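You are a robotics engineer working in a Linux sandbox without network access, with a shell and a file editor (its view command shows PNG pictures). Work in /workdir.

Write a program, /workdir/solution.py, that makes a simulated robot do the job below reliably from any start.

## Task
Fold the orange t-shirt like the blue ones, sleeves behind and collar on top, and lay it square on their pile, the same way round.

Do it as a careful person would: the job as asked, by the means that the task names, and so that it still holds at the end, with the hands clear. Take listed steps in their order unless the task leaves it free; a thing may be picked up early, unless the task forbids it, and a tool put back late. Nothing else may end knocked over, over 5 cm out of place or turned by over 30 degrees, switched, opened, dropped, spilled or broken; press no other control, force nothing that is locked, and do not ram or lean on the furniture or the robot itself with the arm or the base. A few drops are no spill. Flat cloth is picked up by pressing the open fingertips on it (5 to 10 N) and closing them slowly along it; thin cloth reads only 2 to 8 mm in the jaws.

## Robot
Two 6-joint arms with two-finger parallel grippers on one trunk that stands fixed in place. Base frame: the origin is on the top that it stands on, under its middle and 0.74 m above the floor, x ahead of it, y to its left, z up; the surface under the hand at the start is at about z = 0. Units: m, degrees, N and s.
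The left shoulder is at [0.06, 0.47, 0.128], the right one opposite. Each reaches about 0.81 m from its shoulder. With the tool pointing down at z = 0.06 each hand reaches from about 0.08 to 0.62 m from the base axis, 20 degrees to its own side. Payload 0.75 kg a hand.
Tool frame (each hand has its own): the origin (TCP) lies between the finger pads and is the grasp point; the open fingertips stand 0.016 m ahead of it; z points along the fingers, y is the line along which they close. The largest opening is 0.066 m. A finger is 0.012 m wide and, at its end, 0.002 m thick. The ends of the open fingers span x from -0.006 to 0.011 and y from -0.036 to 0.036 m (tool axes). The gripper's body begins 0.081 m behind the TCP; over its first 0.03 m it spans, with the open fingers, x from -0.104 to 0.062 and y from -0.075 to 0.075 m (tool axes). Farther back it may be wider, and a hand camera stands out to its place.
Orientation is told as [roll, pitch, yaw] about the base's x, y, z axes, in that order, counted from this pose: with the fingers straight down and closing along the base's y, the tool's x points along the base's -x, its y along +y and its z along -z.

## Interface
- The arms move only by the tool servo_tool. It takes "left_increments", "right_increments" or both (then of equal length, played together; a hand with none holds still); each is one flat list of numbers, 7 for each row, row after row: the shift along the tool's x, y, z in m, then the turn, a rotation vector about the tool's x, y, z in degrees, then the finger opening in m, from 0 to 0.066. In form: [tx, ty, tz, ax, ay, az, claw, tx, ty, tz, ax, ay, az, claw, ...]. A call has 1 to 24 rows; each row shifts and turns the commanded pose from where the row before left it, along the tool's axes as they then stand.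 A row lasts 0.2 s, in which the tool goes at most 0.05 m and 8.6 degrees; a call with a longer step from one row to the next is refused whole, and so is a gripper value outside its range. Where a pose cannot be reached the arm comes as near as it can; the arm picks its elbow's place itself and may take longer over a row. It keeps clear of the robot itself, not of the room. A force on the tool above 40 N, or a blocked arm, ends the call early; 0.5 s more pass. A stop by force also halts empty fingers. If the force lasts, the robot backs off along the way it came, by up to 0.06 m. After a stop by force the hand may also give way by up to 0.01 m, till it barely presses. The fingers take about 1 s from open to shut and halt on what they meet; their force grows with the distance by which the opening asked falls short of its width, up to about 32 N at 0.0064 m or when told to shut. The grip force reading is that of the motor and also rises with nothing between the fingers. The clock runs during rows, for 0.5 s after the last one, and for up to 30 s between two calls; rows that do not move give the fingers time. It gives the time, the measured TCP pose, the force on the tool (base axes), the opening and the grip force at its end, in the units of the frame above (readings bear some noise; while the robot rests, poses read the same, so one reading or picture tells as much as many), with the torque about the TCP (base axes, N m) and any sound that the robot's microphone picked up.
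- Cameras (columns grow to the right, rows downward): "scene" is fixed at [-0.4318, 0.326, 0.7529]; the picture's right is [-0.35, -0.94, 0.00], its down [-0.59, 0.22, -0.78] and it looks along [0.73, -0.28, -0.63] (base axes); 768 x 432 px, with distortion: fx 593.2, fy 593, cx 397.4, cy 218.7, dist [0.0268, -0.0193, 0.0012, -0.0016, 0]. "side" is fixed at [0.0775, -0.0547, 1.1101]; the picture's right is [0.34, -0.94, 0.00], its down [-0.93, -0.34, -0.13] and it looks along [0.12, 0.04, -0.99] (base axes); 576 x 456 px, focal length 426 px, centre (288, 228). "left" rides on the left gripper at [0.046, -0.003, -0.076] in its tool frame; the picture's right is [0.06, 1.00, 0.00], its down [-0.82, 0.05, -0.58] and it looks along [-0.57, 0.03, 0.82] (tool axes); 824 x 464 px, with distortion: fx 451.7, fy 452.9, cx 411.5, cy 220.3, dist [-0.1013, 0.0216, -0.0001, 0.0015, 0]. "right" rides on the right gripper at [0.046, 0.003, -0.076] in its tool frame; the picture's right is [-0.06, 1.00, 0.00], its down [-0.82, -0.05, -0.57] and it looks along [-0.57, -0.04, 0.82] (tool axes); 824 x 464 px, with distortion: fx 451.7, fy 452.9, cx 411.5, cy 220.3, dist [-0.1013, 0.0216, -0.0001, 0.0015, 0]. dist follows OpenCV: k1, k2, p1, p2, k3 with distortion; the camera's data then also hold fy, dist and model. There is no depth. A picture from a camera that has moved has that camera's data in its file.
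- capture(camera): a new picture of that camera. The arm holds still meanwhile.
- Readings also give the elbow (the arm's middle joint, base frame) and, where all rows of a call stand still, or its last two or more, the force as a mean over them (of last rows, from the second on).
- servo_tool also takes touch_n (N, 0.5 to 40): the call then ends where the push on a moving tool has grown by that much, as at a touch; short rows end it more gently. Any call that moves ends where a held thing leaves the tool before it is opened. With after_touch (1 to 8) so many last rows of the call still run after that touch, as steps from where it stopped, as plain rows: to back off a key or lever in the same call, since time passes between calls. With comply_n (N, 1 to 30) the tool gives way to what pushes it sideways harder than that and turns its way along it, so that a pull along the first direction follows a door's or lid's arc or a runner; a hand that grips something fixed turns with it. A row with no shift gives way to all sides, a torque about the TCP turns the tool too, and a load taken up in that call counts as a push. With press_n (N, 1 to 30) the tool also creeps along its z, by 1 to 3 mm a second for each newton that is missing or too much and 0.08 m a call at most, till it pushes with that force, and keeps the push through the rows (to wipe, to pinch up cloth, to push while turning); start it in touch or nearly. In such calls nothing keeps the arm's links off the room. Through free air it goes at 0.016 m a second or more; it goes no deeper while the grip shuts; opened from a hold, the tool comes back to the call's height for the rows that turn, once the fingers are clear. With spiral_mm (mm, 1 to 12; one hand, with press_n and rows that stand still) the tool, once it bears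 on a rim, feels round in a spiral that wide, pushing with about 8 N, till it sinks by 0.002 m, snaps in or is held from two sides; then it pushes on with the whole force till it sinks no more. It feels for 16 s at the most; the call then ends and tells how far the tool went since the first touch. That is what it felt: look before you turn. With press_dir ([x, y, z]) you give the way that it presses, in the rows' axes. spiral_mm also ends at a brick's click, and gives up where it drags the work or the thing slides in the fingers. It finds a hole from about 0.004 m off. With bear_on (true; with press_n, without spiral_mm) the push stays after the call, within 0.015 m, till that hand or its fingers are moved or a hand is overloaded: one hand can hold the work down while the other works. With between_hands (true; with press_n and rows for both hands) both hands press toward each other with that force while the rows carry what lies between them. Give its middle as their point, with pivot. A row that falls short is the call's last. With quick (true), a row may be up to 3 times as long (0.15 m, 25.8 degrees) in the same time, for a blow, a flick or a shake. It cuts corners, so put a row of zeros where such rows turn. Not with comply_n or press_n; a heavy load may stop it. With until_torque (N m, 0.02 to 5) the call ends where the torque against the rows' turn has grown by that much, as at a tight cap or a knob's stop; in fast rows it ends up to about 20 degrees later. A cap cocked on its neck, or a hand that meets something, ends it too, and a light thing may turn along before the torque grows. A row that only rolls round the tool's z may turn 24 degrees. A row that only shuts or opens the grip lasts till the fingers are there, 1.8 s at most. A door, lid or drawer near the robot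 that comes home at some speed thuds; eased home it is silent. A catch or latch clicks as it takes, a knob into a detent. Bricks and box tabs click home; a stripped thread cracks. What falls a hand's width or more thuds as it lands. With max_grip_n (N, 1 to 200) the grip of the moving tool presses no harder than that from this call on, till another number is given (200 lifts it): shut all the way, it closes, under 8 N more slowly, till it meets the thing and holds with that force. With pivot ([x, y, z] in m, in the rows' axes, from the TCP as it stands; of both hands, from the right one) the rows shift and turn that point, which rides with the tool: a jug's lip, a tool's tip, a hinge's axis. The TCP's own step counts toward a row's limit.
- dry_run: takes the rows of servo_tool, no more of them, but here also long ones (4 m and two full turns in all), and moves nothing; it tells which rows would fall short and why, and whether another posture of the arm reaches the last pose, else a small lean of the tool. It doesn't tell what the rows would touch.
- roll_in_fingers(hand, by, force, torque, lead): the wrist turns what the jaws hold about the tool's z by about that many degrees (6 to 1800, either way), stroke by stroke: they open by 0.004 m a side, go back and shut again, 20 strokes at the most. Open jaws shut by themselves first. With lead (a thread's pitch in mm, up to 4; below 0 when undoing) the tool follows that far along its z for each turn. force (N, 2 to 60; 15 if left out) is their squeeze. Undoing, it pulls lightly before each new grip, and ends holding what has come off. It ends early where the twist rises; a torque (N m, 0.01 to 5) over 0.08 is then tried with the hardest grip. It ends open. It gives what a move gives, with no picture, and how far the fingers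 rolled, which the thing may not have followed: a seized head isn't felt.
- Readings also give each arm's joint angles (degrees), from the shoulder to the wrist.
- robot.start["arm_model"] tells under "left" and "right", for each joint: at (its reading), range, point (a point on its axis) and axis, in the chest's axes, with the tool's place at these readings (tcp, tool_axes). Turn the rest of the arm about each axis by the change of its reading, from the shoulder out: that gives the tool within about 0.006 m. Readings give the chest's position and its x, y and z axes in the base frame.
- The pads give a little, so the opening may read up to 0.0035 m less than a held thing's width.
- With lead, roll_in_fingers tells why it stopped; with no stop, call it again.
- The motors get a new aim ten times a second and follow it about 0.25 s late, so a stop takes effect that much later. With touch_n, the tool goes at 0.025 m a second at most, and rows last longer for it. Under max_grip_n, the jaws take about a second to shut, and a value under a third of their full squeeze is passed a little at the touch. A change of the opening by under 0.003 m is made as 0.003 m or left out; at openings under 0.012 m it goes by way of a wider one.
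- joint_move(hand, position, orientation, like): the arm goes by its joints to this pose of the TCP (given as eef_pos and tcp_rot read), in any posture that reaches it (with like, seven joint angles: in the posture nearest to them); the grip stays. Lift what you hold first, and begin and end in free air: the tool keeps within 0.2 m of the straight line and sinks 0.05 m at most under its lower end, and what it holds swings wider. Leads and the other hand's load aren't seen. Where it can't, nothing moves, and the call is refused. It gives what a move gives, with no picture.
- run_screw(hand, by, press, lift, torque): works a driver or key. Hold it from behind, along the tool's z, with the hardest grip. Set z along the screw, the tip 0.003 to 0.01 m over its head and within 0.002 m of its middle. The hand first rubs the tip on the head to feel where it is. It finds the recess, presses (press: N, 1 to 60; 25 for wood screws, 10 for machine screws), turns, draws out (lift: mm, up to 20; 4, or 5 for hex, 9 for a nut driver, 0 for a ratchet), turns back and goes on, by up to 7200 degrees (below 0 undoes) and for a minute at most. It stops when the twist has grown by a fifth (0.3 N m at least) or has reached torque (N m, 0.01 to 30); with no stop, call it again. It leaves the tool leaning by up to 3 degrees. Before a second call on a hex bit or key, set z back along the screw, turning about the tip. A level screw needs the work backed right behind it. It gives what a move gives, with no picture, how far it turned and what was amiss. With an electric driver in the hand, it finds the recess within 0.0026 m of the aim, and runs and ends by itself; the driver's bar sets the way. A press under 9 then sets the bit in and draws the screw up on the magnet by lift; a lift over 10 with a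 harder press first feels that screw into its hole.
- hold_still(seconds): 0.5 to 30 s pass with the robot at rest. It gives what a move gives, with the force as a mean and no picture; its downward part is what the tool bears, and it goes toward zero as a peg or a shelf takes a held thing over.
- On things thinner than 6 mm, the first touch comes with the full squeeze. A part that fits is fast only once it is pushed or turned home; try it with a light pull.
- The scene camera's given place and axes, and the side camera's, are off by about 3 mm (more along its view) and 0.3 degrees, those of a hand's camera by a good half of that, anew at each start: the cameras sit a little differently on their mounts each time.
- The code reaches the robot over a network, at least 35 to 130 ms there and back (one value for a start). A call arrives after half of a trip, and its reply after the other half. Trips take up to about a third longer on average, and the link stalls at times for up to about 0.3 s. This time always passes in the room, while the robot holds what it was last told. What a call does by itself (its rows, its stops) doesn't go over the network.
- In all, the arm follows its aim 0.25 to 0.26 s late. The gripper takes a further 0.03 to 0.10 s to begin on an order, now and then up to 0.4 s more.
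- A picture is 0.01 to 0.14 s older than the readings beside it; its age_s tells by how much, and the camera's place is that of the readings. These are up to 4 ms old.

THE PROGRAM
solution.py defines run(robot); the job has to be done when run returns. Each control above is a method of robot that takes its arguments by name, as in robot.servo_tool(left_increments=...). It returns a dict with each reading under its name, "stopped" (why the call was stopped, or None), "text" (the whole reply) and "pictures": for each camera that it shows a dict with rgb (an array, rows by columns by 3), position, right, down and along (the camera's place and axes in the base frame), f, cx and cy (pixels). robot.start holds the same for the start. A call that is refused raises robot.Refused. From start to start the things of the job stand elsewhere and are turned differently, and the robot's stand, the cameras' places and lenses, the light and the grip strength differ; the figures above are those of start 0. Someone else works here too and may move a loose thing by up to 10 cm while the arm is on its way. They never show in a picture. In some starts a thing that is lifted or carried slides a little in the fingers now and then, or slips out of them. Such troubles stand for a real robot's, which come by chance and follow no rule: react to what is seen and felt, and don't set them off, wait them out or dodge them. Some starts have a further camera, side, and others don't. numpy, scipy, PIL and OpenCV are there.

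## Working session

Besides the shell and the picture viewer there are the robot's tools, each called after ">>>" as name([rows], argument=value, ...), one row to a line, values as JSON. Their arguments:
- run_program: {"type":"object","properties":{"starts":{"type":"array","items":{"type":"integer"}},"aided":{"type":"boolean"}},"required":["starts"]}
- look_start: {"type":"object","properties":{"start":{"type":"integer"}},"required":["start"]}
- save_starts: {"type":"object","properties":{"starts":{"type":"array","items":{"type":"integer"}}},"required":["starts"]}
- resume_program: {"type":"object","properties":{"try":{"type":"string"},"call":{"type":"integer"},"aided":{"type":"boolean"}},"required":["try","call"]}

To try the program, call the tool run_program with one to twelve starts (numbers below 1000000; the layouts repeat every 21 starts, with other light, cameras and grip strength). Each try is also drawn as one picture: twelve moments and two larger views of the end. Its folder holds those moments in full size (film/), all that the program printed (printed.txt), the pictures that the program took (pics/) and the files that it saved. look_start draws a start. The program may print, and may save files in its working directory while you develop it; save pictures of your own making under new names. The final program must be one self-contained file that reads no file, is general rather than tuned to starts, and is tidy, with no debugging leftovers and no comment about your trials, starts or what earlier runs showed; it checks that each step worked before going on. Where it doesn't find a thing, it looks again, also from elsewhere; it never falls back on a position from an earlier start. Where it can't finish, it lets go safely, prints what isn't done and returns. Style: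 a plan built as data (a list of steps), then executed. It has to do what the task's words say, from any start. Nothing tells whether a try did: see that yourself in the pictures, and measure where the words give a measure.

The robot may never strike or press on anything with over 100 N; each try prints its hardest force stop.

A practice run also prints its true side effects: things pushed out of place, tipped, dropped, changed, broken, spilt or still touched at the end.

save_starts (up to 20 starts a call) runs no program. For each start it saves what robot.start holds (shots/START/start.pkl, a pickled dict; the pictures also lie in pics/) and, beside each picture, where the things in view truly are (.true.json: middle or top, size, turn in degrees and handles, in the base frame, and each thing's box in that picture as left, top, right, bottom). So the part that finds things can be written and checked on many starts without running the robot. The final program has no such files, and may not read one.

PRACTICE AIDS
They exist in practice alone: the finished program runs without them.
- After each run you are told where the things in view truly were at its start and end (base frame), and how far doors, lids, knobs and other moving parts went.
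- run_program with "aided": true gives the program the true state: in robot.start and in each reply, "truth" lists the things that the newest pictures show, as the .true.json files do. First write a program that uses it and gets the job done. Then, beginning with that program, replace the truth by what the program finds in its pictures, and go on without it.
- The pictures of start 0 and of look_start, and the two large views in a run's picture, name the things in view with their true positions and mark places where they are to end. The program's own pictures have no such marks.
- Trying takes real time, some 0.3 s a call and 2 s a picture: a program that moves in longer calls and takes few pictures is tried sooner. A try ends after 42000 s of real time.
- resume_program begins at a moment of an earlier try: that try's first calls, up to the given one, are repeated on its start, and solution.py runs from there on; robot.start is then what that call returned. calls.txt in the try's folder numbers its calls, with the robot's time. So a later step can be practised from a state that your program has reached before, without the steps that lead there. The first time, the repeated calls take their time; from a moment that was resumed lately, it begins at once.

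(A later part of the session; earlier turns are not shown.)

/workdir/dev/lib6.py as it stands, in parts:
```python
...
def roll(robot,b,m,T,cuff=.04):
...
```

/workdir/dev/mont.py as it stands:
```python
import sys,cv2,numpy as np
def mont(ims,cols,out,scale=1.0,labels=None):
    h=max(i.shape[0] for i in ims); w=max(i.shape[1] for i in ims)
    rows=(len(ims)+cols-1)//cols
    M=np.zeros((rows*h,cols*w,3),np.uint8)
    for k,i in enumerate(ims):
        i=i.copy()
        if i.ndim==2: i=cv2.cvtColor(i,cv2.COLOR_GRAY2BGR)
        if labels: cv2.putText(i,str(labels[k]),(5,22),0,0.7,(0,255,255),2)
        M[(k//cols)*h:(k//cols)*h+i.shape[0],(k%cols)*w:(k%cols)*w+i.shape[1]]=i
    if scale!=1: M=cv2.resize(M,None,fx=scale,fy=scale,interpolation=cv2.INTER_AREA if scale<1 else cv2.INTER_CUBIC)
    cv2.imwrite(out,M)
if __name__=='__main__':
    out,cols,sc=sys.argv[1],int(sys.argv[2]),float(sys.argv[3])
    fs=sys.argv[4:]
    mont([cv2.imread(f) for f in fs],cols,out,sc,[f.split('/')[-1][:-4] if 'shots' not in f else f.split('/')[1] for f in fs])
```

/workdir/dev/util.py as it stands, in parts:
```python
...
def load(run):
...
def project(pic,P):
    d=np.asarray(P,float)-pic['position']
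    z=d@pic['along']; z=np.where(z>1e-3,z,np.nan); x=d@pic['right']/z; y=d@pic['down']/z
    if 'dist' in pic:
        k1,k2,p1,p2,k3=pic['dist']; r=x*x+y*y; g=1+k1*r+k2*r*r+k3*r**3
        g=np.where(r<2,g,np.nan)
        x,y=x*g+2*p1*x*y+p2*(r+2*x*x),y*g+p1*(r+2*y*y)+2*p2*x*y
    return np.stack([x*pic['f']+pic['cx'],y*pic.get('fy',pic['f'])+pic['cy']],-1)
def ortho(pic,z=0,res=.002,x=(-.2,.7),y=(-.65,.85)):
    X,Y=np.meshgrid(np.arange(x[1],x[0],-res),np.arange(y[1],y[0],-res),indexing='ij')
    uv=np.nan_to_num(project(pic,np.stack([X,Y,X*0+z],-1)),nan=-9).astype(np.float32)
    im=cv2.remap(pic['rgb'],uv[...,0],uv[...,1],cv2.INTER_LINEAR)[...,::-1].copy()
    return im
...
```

```bash
cd /workdir; python3 dev/film.py view/a.png 6 runs/033_start7 runs/034_start7 runs/035_start7; grep -h -E "shut|!!|short|z[012] t" runs/03[345]_start7/log.txt | cut -c1-130
```

```text
runs/033_start7 done top 0.092 open 0.29 
  b [[0.106, 0.106, 0.101, 0.092, 0.082], [-0.081, -0.085, -0.09, -0.093, -0.096]] 
  a [[0.101, 0.095, 0.101, 0.106, 0.098], [-0.115, -0.118, -0.114, -0.108, -0.109]]
runs/034_start7 done top 0.087 open 0.29 
  b [[0.107, 0.104, 0.099, 0.092, 0.079], [-0.081, -0.085, -0.088, -0.096, -0.092]] 
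  a [[0.096, 0.095, 0.099, 0.101, 0.095], [-0.107, -0.121, -0.115, -0.113, -0.125]]
runs/035_start7 done top 0.079 open 0.3 
  b [[0.104, 0.104, 0.098, 0.093, 0.085], [-0.092, -0.097, -0.096, -0.095, -0.094]] 
  a [[0.094, 0.093, 0.098, 0.106, 0.094], [-0.125, -0.124, -0.121, -0.121, -0.122]]
    shut t=183.9 left [0.3   0.261 0.02 ] [  1. -11.  88.] err mm [ 7.1 -1.9 10.7] F [-1.2, 1.1, 18.8] op 0.0068 17.8
    shut t=183.9 right [0.183 0.165 0.029] [ 21. -13. -30.] err mm [ 4.2  6.2 16.3] F [-1.3, -7.9, 11.3] op 0.004 13.3
    z0 t=190.9 left [ 0.329 -0.147  0.226] [ 45. -12.  97.] err mm [-16.3  -5.1  -8.8] F [-10.6, 14.5, -4.9] op 0.0065 17.4
    z0 t=190.9 right [ 0.196 -0.25   0.245] [ 20. -11. -23.] err mm [ 1.2  3.  -0.1] F [2.1, 9.1, 4.0] op 0.0037 12.1
    z1 t=193.0 left [ 0.304 -0.123  0.117] [ 23. -10.  95.] err mm [-12.2  -4.4  -5.5] F [-1.7, -0.5, 2.1] op 0.0062 16.4
    z1 t=193.0 right [ 0.162 -0.216  0.131] [ 18. -15. -36.] err mm [ 4.6 -1.1  2.3] F [3.5, 1.2, 4.1] op 0.0037 11.9
    z2 t=195.1 left [ 0.241 -0.023  0.069] [44. -6. 95.] err mm [ -7.1  -1.2 -11.5] F [3.2, -12.0, -3.5] op 0.0065 16.5
    z2 t=195.1 right [ 0.099 -0.124  0.086] [  5. -25. -51.] err mm [ 8.8 -3.  -4.2] F [5.5, -5.8, -1.8] op 0.0037 12.1
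    shut t=179.7 left [0.301 0.26  0.02 ] [  1. -12.  87.] err mm [ 6.7 -1.8 10.6] F [-1.8, 0.6, 17.2] op 0.0068 17.9
    shut t=179.7 right [0.192 0.165 0.029] [ 20. -13. -29.] err mm [ 2.9  3.7 11.5] F [-2.2, -15.1, 9.8] op 0.0034 32.9
    z0 t=186.6 left [ 0.302 -0.16   0.239] [ 47. -11. 100.] err mm [-12.3  -4.  -12. ] F [-10.4, 17.5, -7.4] op 0.0062 15.8
    z0 t=186.6 right [ 0.175 -0.265  0.233] [ 20. -11. -26.] err mm [1.  1.8 1.4] F [1.2, 8.4, 5.2] op 0.0034 33.0
    z1 t=188.7 left [ 0.289 -0.13   0.116] [ 23. -10.  97.] err mm [-8.6 -3.3 -6.9] F [-0.3, -4.6, 2.3] op 0.0059 15.2
    z1 t=188.7 right [ 0.155 -0.226  0.127] [ 17. -15. -37.] err mm [ 4.4 -4.3 -2.6] F [2.7, -4.8, -2.0] op 0.0034 32.6
    z2 t=191.0 left [ 0.239 -0.023  0.07 ] [44. -6. 95.] err mm [ -4.1  -0.1 -11.3] F [3.3, -11.8, -2.5] op 0.005 33.3
    z2 t=191.0 right [ 0.103 -0.124  0.087] [  5. -25. -51.] err mm [ 6.9 -3.7 -3.9] F [3.7, -6.9, -0.3] op 0.0034 32.8
    shut t=184.1 left [0.3   0.26  0.019] [  1. -12.  87.] err mm [ 6.4 -1.7 11. ] F [-1.5, 1.8, 17.1] op 0.0071 16.5
    shut t=184.1 right [0.182 0.164 0.029] [ 21. -13. -29.] err mm [ 3.4  6.1 16.5] F [-0.2, 9.8, 14.9] op 0.0047 10.5
    z0 t=192.1 left [ 0.379 -0.238  0.172] [ 86. -12.  92.] err mm [-14.6  -6.7 -12.8] F [-6.3, 11.4, 6.8] op 0.005 33.6
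    z0 t=192.1 right [ 0.24  -0.333  0.209] [22. -4. -7.] err mm [1.6 2.4 2.4] F [5.4, 4.8, 3.7] op 0.0043 8.7
    z1 t=194.5 left [ 0.31  -0.141  0.164] [ 33. -12.  95.] err mm [-15.   -6.9 -22.7] F [-3.6, 2.8, -4.7] op 0.0047 33.0
    z1 t=194.5 right [ 0.17  -0.235  0.195] [ 18. -14. -33.] err mm [ 3.2 -3.1 -2.1] F [3.2, -3.5, -1.9] op 0.0043 8.5
    z2 t=196.9 left [ 0.241 -0.025  0.069] [44. -6. 95.] err mm [ -6.5  -2.  -10.8] F [3.3, -11.8, -3.5] op 0.0047 32.9
    z2 t=196.9 right [ 0.099 -0.125  0.087] [  5. -25. -51.] err mm [ 9.3 -4.2 -4.3] F [4.7, -5.9, -1.2] op 0.0043 8.6
```

View /workdir/view/a.png

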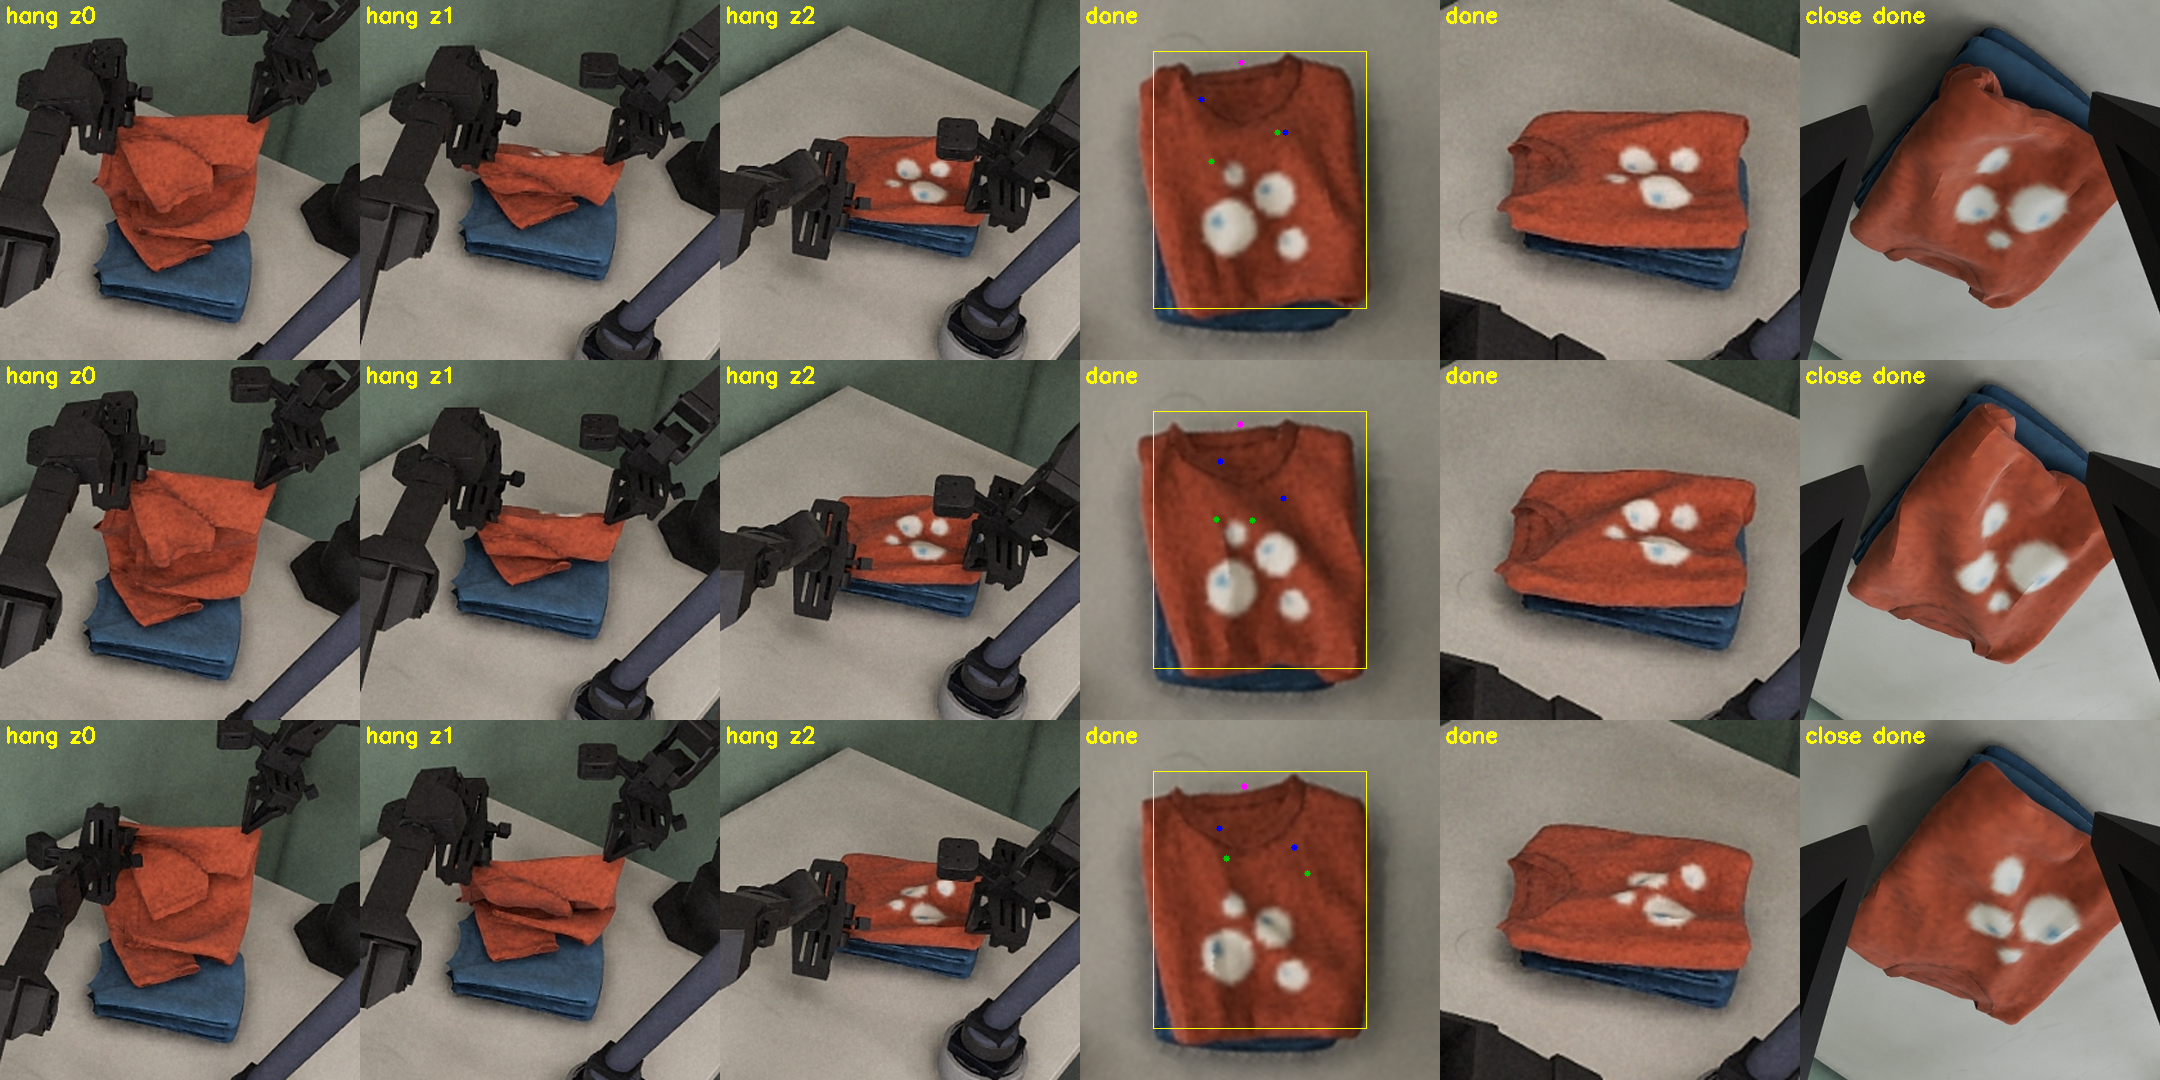

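```bash
cd /workdir; sed -n '/^def look/,$p' runs/007_start7/solution.py | cut -c1-230; cat dev/sheet.py; grep -h "^#" runs/007_start7/log.txt | cut -c1-60
```

```text
def look(b,tag):
    b.move({'left':[V([.36,.22,.48],38,165,.066)]},speed=.1,turn=20,quick=True); b.cap('left')
    b.move({'left':[PARK['left']]},speed=.1,turn=20,quick=True)
    pic=b.cap('side'); b.r.mark(tag); return orange(rectify(pic,.005))
def hang_lay(b):
    A=np.array([.17,.31]); B=np.array([.49,-.09])
    b.move({'left':[V([.22,.22,.35],20),V([*A,.58],45)]},wait=1); b.show('hang',['left']); b.cap('scene'); b.r.mark('hang')
    b.move({'left':[V([*B,.04],40)]}); b.show('laid',['left'])
    b.release(['left']); return B
def two(b,m,i,j,D,L,out):
    pts=np.array(b.r.truth['own_corners'])[[i,j],:2]; pts=pts[np.argsort(-pts[:,1]+pts[:,0]*.3)]
    if not b.pinch({h:inward(m,p) for h,p in zip(SH,pts)}):
        b.release(SH); return False
    yc=.15; x0,x1=(.13,.5) if out else (.48,.14)
    def at(x,z,d=D,t=0): return {'left':V([x,yc+d/2,z],t),'right':V([x,yc-d/2,z],t)}
    up={h:b.cmd[h]+[0,0,.15,0,0,0,0] for h in SH}
    xs=.2 if out else .42
    ways=[up,at(xs,L+.03,D,20)]
    b.move({h:[w[h] for w in ways] for h in SH},wait=1); b.show('hang2'); b.cap('scene'); b.r.mark('hang2')
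    ways=[at(x0,L-.04,D,20),at((x0+x1*3)/4,.09),at(x1,.035)]
    b.move({h:[w[h] for w in ways] for h in SH}); b.show('laid2')
    b.release(SH); return True
def run(robot):
    robot=Logged(robot); b=Bot(robot)
    b.move({h:[PARK[h]] for h in SH})
    m=orange(rectify(b.cap('side'),.01)); c=outline(m)
    a=START_NO*2.4; d=np.array([np.cos(a),np.sin(a)])
    if d[0]<0 and c[:,0].min()<.08: d[0]*=-1
    for k in range(3):
        p=c[np.argmax(c@d)]
        if b.pinch({'left':inward(m,p,.02+.01*k)}): break
    B=hang_lay(b); m=look(b,'lay1')
    for k in range(3):
        c=outline(m); p=c[np.argmax(np.linalg.norm(c-B,axis=1))]
        if b.pinch({'left':inward(m,p,.02+.01*k)}): break
    B=hang_lay(b); m=look(b,'lay2')
    for rnd in range(3):
        pts=np.array(robot.truth['own_corners'])[:,:2]; c=outline(m)
        hull=place(cv2.convexHull(cell(c).astype(np.float32))[:,0])
        depth=[np.linalg.norm(hull-p,axis=1).min() for p in pts]
        opts=[(0,1,.27,.42,-.02),(2,3,.42,.36,0),(0,2,.29,.38,0),(1,3,.29,.38,0)]
        i,j,D,L,_=min([o for o in opts if np.linalg.norm(pts[o[0]]-pts[o[1]])>.1],key=lambda o:max(depth[o[0]],depth[o[1]])+o[4]*(rnd>0))
        log('pair',i,j,np.array(depth))
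        two(b,m,i,j,D,L,(START_NO+rnd)%2==0); m=look(b,'two%d'%rnd)
import sys,glob; sys.path.insert(0,'/workdir/dev')
from util import *
XR,YR=(-.05,.65),(-.25,.5)
def px(p,res): return (int(round((YR[1]-p[1])/res)),int(round((XR[1]-p[0])/res)))
def marks(run,cam='side',res=.002):
    L=load(run); last={}; out=[]
    for n,name,kw,d in L:
        if name=='mark':
            if kw.startswith('hang'): continue
            im=ortho(last[cam],.004,res,XR,YR); t=d.get('truth_now')
            if t:
                for p,c in zip(t['own_corners']+[t['neck']],[(255,0,0),(255,0,0),(0,200,0),(0,200,0),(255,0,255)]): cv2.circle(im,px(p,res),3,c,-1)
            out.append((run.split('start')[-1]+' '+kw,im))
        else: last.update(d.get('pictures') or {})
    return out
if __name__=='__main__':
    runs=sorted(glob.glob('runs/%s_start*'%sys.argv[1]),key=lambda r:int(r.split('start')[-1].split('_')[0]))
    a,b=int(sys.argv[2]),int(sys.argv[3]); rows=[marks(r) for r in runs[a:b]]; n=max(map(len,rows))
    ims=[];lab=[]
    for r in rows:
        r=r+[('',r[0][1]*0)]*(n-len(r)); ims+=[x[1] for x in r]; lab+=[x[0] for x in r]
    mont(ims,n,sys.argv[4],float(sys.argv[5]) if len(sys.argv)>5 else 1,lab)
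#10 t=14.7 real=233 hang hem [[0.193, 0.268, 0.359], [0.122,
#17 t=28.8 real=392 lay1 hem [[0.4, 0.03, 0.002], [0.249, 0.
#26 t=46.1 real=625 hang hem [[0.128, 0.301, 0.085], [0.251,
#33 t=60.4 real=764 lay2 hem [[0.18, 0.21, 0.002], [0.402, 0
#43 t=74.0 real=1006 hang2 hem [[0.405, 0.3, 0.386], [0.474,
#50 t=88.5 real=1184 two0 hem [[0.132, 0.32, 0.012], [0.378,
#60 t=103.3 real=1405 hang2 hem [[0.177, 0.286, 0.065], [0.1
#67 t=117.9 real=1527 two1 hem [[0.196, 0.262, 0.002], [0.21
#81 t=138.2 real=1608 two2 hem [[0.185, 0.273, 0.007], [0.19
```

```bash
cd /workdir; python3 dev/sheet.py 007 0 6 view/a.png 0.9; python3 dev/sheet.py 007 6 12 view/b.png 0.9
```

```text
(no output)
```

View /workdir/view/a.png

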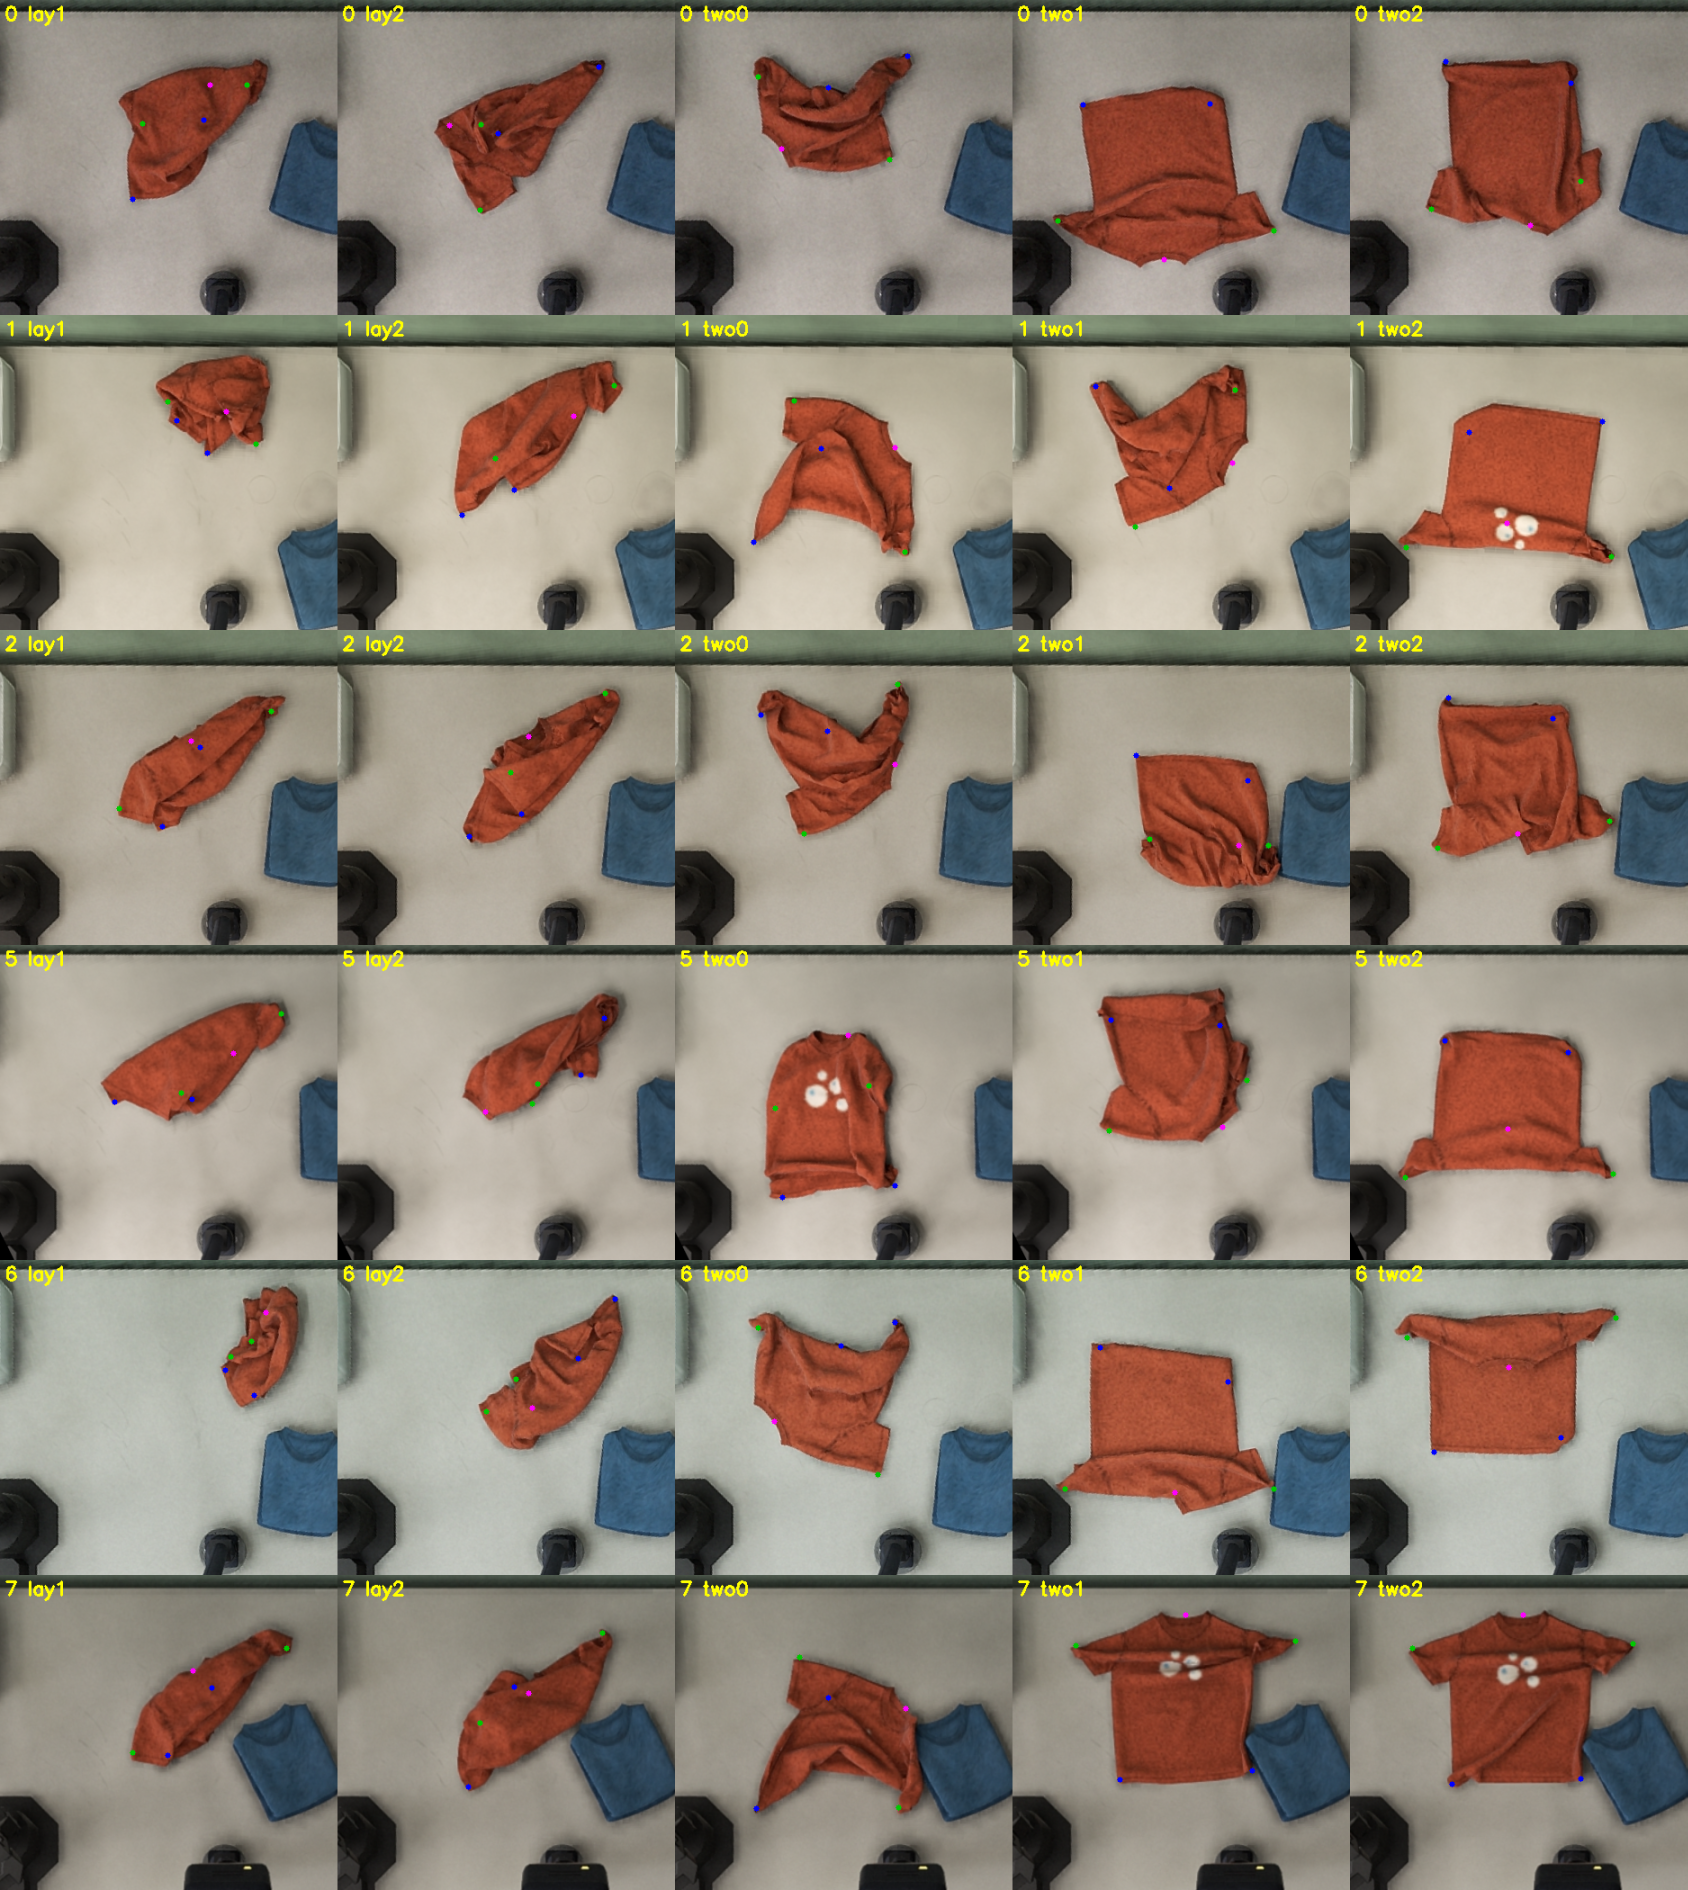

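View /workdir/view/b.png

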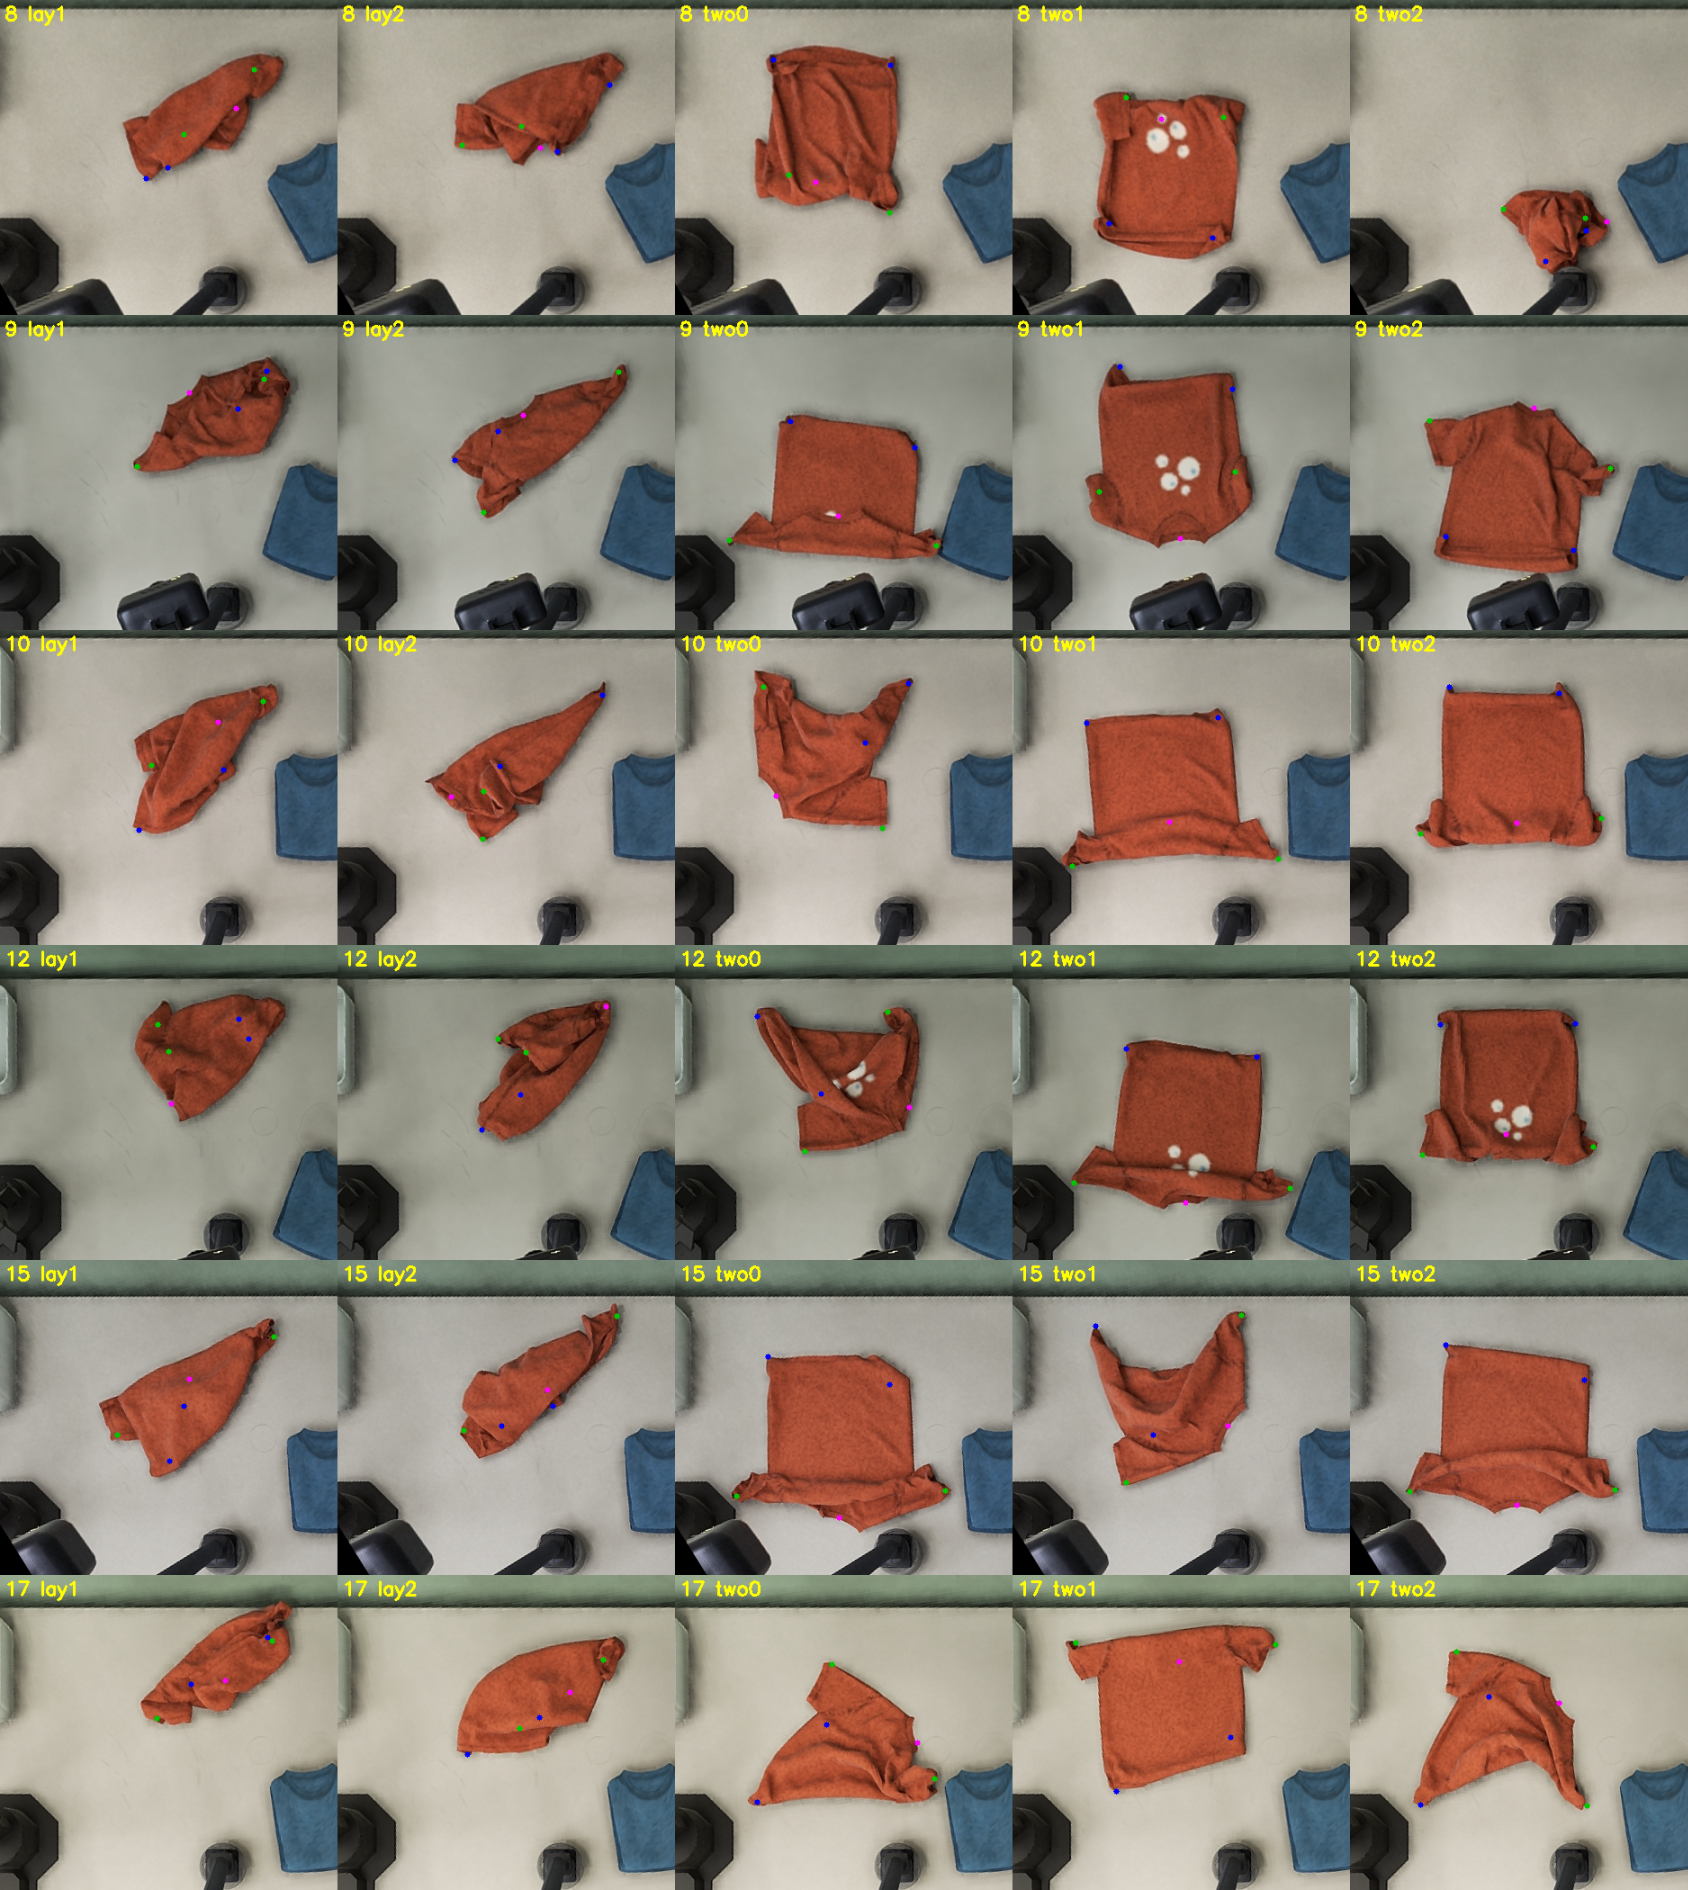

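```bash
cd /workdir; cat > dev/t1.py <<'EOF'
import sys,glob; sys.path.insert(0,'/workdir/dev')
from util import *
D=[]; data=[]
for r in sorted(glob.glob('runs/007_start*'))+sorted(glob.glob('runs/01[0-6]_start*')):
    last={}
    for n,name,kw,d in load(r):
        if name!='mark': last.update(d.get('pictures') or {}); continue
        t=d.get('truth_now')
        if kw.startswith('hang') or not t: continue
        P=np.array(t['own_corners']+[t['neck']]); f=lambda i,j:np.linalg.norm(P[i]-P[j])
        D.append([f(0,1),f(2,3),max(f(0,3),f(1,2)),max(f(0,2),f(1,3)),max(f(0,4),f(1,4)),max(f(2,4),f(3,4))])
        data.append((r[5:]+' '+kw,{k:last[k] for k in last},t))
D=np.array(D); print(np.sort(D,0)[-8:])
pickle.dump(data,open('/tmp/views.pkl','wb'))
s=pickle.load(open('shots/0/start.pkl','rb')); print([ (j['at'],j['range']) for j in s['arm_model']['left']['joints']] if 'joints' in s['arm_model']['left'] else s['arm_model']['left'])
for k in range(21):
    s=pickle.load(open('shots/%d/start.pkl'%k,'rb')); p=s['pictures']; print(k,np.array(p['scene']['position']),np.array(p['scene']['along']),round(p['scene']['f']),'|',np.array(p['side']['position']),np.array(p['side']['along']),round(p['side']['f']),p['side']['rgb'].shape[:2])
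ims=[]
for tag in ('007_start7 two2','007_start9 two2','007_start0 two0','007_start17 two0'):
    v=[x for x in data if x[0]==tag][0][1]; ims+=[ortho(v['left'],.004,.00125,(.0,.65),(-.2,.5))]
mont(ims,4,'view/a.png',1,['']*4)
EOF
python3 dev/t1.py
```

```text
[[0.29  0.49  0.343 0.509 0.408 0.257]
 [0.293 0.49  0.343 0.509 0.408 0.257]
 [0.295 0.49  0.346 0.509 0.408 0.257]
 [0.295 0.49  0.348 0.509 0.408 0.258]
 [0.297 0.49  0.349 0.509 0.408 0.259]
 [0.3   0.49  0.35  0.509 0.408 0.26 ]
 [0.304 0.49  0.35  0.517 0.41  0.261]
 [0.318 0.49  0.356 0.522 0.413 0.261]]
{'at': [24.1, -18.99, 0.0, 94.98, 0.07, 105.09, 23.93], 'range': [[-175.0, 175.0], [-104.0, 70.0], [0.0, 0.0], [2.0, 178.0], [-175.0, 175.0], [-105.0, 126.0], [-175.0, 175.0]], 'point': [[0.06, 0.47, -0.048], [0.06, 0.47, 0.0], [0.06, 0.47, 0.0], [0.0223, 0.4869, 0.3031], [0.1994, 0.4076, 0.3515], [0.288, 0.368, 0.3757], [0.2861, 0.3687, 0.271]], 'axis': [[0.0, 0.0, -1.0], [0.4084, 0.9128, 0.0], [0.0, 0.0, 0.0], [0.4084, 0.9128, 0.0], [-0.8857, 0.3962, -0.2421], [0.4086, 0.9127, -0.0011], [0.0176, -0.0067, 0.9998]], 'slides': [False, False, False, False, False, False, False], 'tcp': [0.2845, 0.3693, 0.176], 'tool_axes': [[-0.9999, 0.0024, 0.0169], [0.0026, 1.0, 0.0066], [-0.0168, 0.0067, -0.9998]]}
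0 [-0.432  0.326  0.753] [ 0.727 -0.275 -0.629] 593 | [ 0.077 -0.055  1.11 ] [ 0.122  0.045 -0.992] 426 (456, 576)
1 [-0.787  0.211  1.022] [ 0.751 -0.139 -0.646] 593 | [ 0.046 -0.064  1.129] [ 0.211 -0.011 -0.978] 427 (456, 576)
2 [ 0.147 -0.728  0.836] [ 0.062  0.68  -0.731] 484 | [-0.038 -0.045  1.087] [ 0.249  0.032 -0.968] 458 (456, 576)
3 [-0.047 -0.386  0.698] [ 0.307  0.657 -0.688] 593 | [0.015 0.271 0.868] [ 0.262 -0.382 -0.886] 606 (456, 576)
4 [-0.118  0.459  0.85 ] [ 0.416 -0.499 -0.76 ] 536 | [-0.116 -0.231  1.028] [ 0.411  0.155 -0.898] 518 (456, 576)
5 [-0.415  0.173  0.864] [ 0.693 -0.148 -0.706] 593 | [ 0.074 -0.142  1.113] [ 0.209  0.074 -0.975] 515 (456, 576)
6 [-0.259  0.611  0.768] [ 0.575 -0.562 -0.595] 593 | [-0.036 -0.095  1.126] [ 0.274  0.051 -0.96 ] 464 (456, 576)
7 [-0.207  0.622  0.778] [ 0.544 -0.552 -0.632] 593 | [-0.186  0.007  1.441] [ 0.298  0.001 -0.955] 626 (456, 576)
8 [-0.194  0.446  0.813] [ 0.525 -0.457 -0.718] 593 | [-0.137 -0.174  1.022] [ 0.415  0.113 -0.903] 502 (456, 576)
9 [-0.502  0.354  0.771] [ 0.706 -0.404 -0.582] 593 | [-0.257 -0.122  1.43 ] [ 0.369  0.082 -0.926] 626 (456, 576)
10 [ 0.204 -0.763  0.781] [ 0.017  0.733 -0.68 ] 478 | [-0.062 -0.087  1.083] [ 0.278  0.032 -0.96 ] 508 (456, 576)
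11 [-0.263  0.531  0.545] [ 0.568 -0.686 -0.455] 593 | [0.082 0.057 0.905] [ 0.074 -0.142 -0.987] 626 (456, 576)
12 [-0.444  0.147  0.915] [ 0.659 -0.101 -0.745] 593 | [-0.149 -0.04   1.465] [ 0.246  0.017 -0.969] 626 (456, 576)
13 [-0.475 -0.068  0.856] [ 0.706  0.045 -0.707] 593 | [-0.179 -0.11   1.424] [ 0.27   0.042 -0.962] 626 (456, 576)
14 [-0.605  0.17   0.725] [ 0.817 -0.108 -0.566] 593 | [-0.25  -0.104  1.433] [ 0.334  0.062 -0.941] 626 (456, 576)
15 [-0.32   0.496  0.795] [ 0.627 -0.463 -0.626] 593 | [-0.166 -0.226  1.06 ] [ 0.423  0.142 -0.895] 536 (456, 576)
16 [-0.249  0.357  0.902] [ 0.576 -0.312 -0.756] 593 | [-0.001 -0.222  1.084] [ 0.227  0.072 -0.971] 587 (456, 576)
17 [-0.489  0.231  0.738] [ 0.765 -0.232 -0.601] 593 | [-0.07  -0.074  1.073] [ 0.254  0.033 -0.967] 480 (456, 576)
18 [-0.003 -0.365  0.705] [ 0.203  0.72  -0.663] 593 | [0.134 0.194 0.917] [ 0.002 -0.103 -0.995] 626 (456, 576)
19 [-0.064 -0.483  0.578] [ 0.337  0.798 -0.5  ] 593 | [-0.004  0.074  0.89 ] [ 0.207  0.028 -0.978] 553 (456, 576)
20 [-0.184 -0.455  1.064] [ 0.376  0.517 -0.769] 593 | [-0.07   0.281  0.902] [ 0.386 -0.256 -0.886] 576 (456, 576)
```

View /workdir/view/a.png

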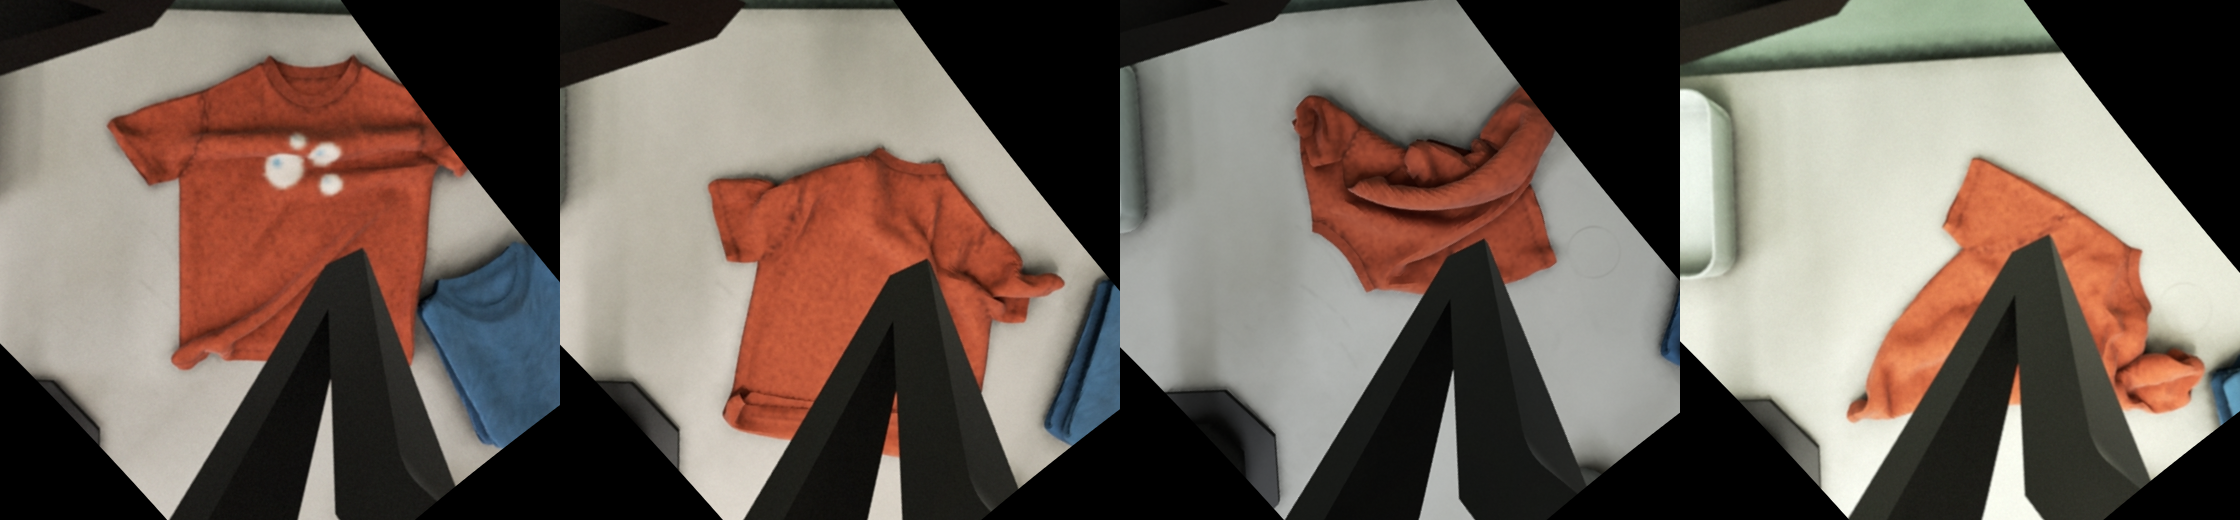

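```bash
cd /workdir; cat > dev/t2.py <<'EOF'
import sys,glob; sys.path.insert(0,'/workdir/dev')
from util import *
from scipy import ndimage as ndi
data=pickle.load(open('/tmp/views.pkl','rb'))
tags=['0 two0','1 two0','1 two1','2 two0','6 two0','7 two0','10 two0','15 two1','17 two0','17 two2','7 two2','0 two1']
acc=[];ims=[]
for tag in tags:
    _,v,t=[x for x in data if x[0]=='007_start'+tag][0]; res=.001
    im=ortho(v['side'],.004,res,(-.05,.65),(-.25,.5)); f=im.astype(float); m=ndi.binary_fill_holes((f[...,2]-f[...,1])/(f.sum(-1)+30)>.17)
    c=max(cv2.findContours(m.astype(np.uint8),0,1)[0],key=len)[:,0]; P=np.c_[.65-c[:,1]*res,.5-c[:,0]*res]
    n=np.array(t['neck'][:2]); i=np.argmin(np.linalg.norm(P-n,axis=1)); Q=np.roll(P,-i+len(P)//2,0); k=len(P)//2
    w=Q[k-75:k+75]; h=sorted(cv2.convexHull((w*1000).astype(np.int32),returnPoints=False)[:,0]); a=max(x for x in h if x<60); b=min(x for x in h if x>90)
    A,B=w[a],w[b]; o=(A+B)/2; vv=(B-A)/np.linalg.norm(B-A); u=np.array([-vv[1],vv[0]]); u*=np.sign((P.mean(0)-o)@u)
    S=np.array(t['own_corners'])[2:,:2]; H=np.array(t['own_corners'])[:2,:2]
    j=np.argmax(abs((S-o)@vv)); vv*=np.sign((S[j]-o)@vv)
    k=np.arange(-.03,.45,.001); l=np.arange(-.29,.29,.001); G=o+k[:,None,None]*u+l[None,:,None]*vv
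    uv=project(v['side'],np.dstack([G,G[...,0]*0+.004])).astype(np.float32); r=cv2.remap(v['side']['rgb'],uv[...,0],uv[...,1],cv2.INTER_CUBIC)[...,::-1].copy()
    T=np.array([(.012,0),(.009,.03),(0,.053),(.04,.14),(.092,.252),(.175,.215),(.16,.148),(.425,.148),(.425,0)]); T=np.r_[T,T[::-1]*[1,-1]]
    cv2.polylines(r,[np.c_[(T[:,1]+.29)*1000,(T[:,0]+.03)*1000].astype(np.int32)],True,(0,255,255),1); ims.append(r)
    print(tag,'neck w %.3f'%np.linalg.norm(A-B),'tip',np.array([(S[j]-o)@u,(S[j]-o)@vv]))
mont(ims,4,'view/a.png',.85,tags)
EOF
python3 dev/t2.py
```

```text
0 two0 neck w 0.094 tip [0.185 0.174]
1 two0 neck w 0.106 tip [0.109 0.216]
1 two1 neck w 0.105 tip [0.127 0.232]
2 two0 neck w 0.102 tip [0.159 0.198]
6 two0 neck w 0.106 tip [0.139 0.229]
7 two0 neck w 0.082 tip [0.122 0.224]
10 two0 neck w 0.106 tip [0.108 0.22 ]
15 two1 neck w 0.107 tip [0.11 0.23]
17 two0 neck w 0.105 tip [0.187 0.161]
17 two2 neck w 0.109 tip [0.068 0.233]
7 two2 neck w 0.104 tip [0.077 0.245]
0 two1 neck w 0.100 tip [0.061 0.25 ]
```

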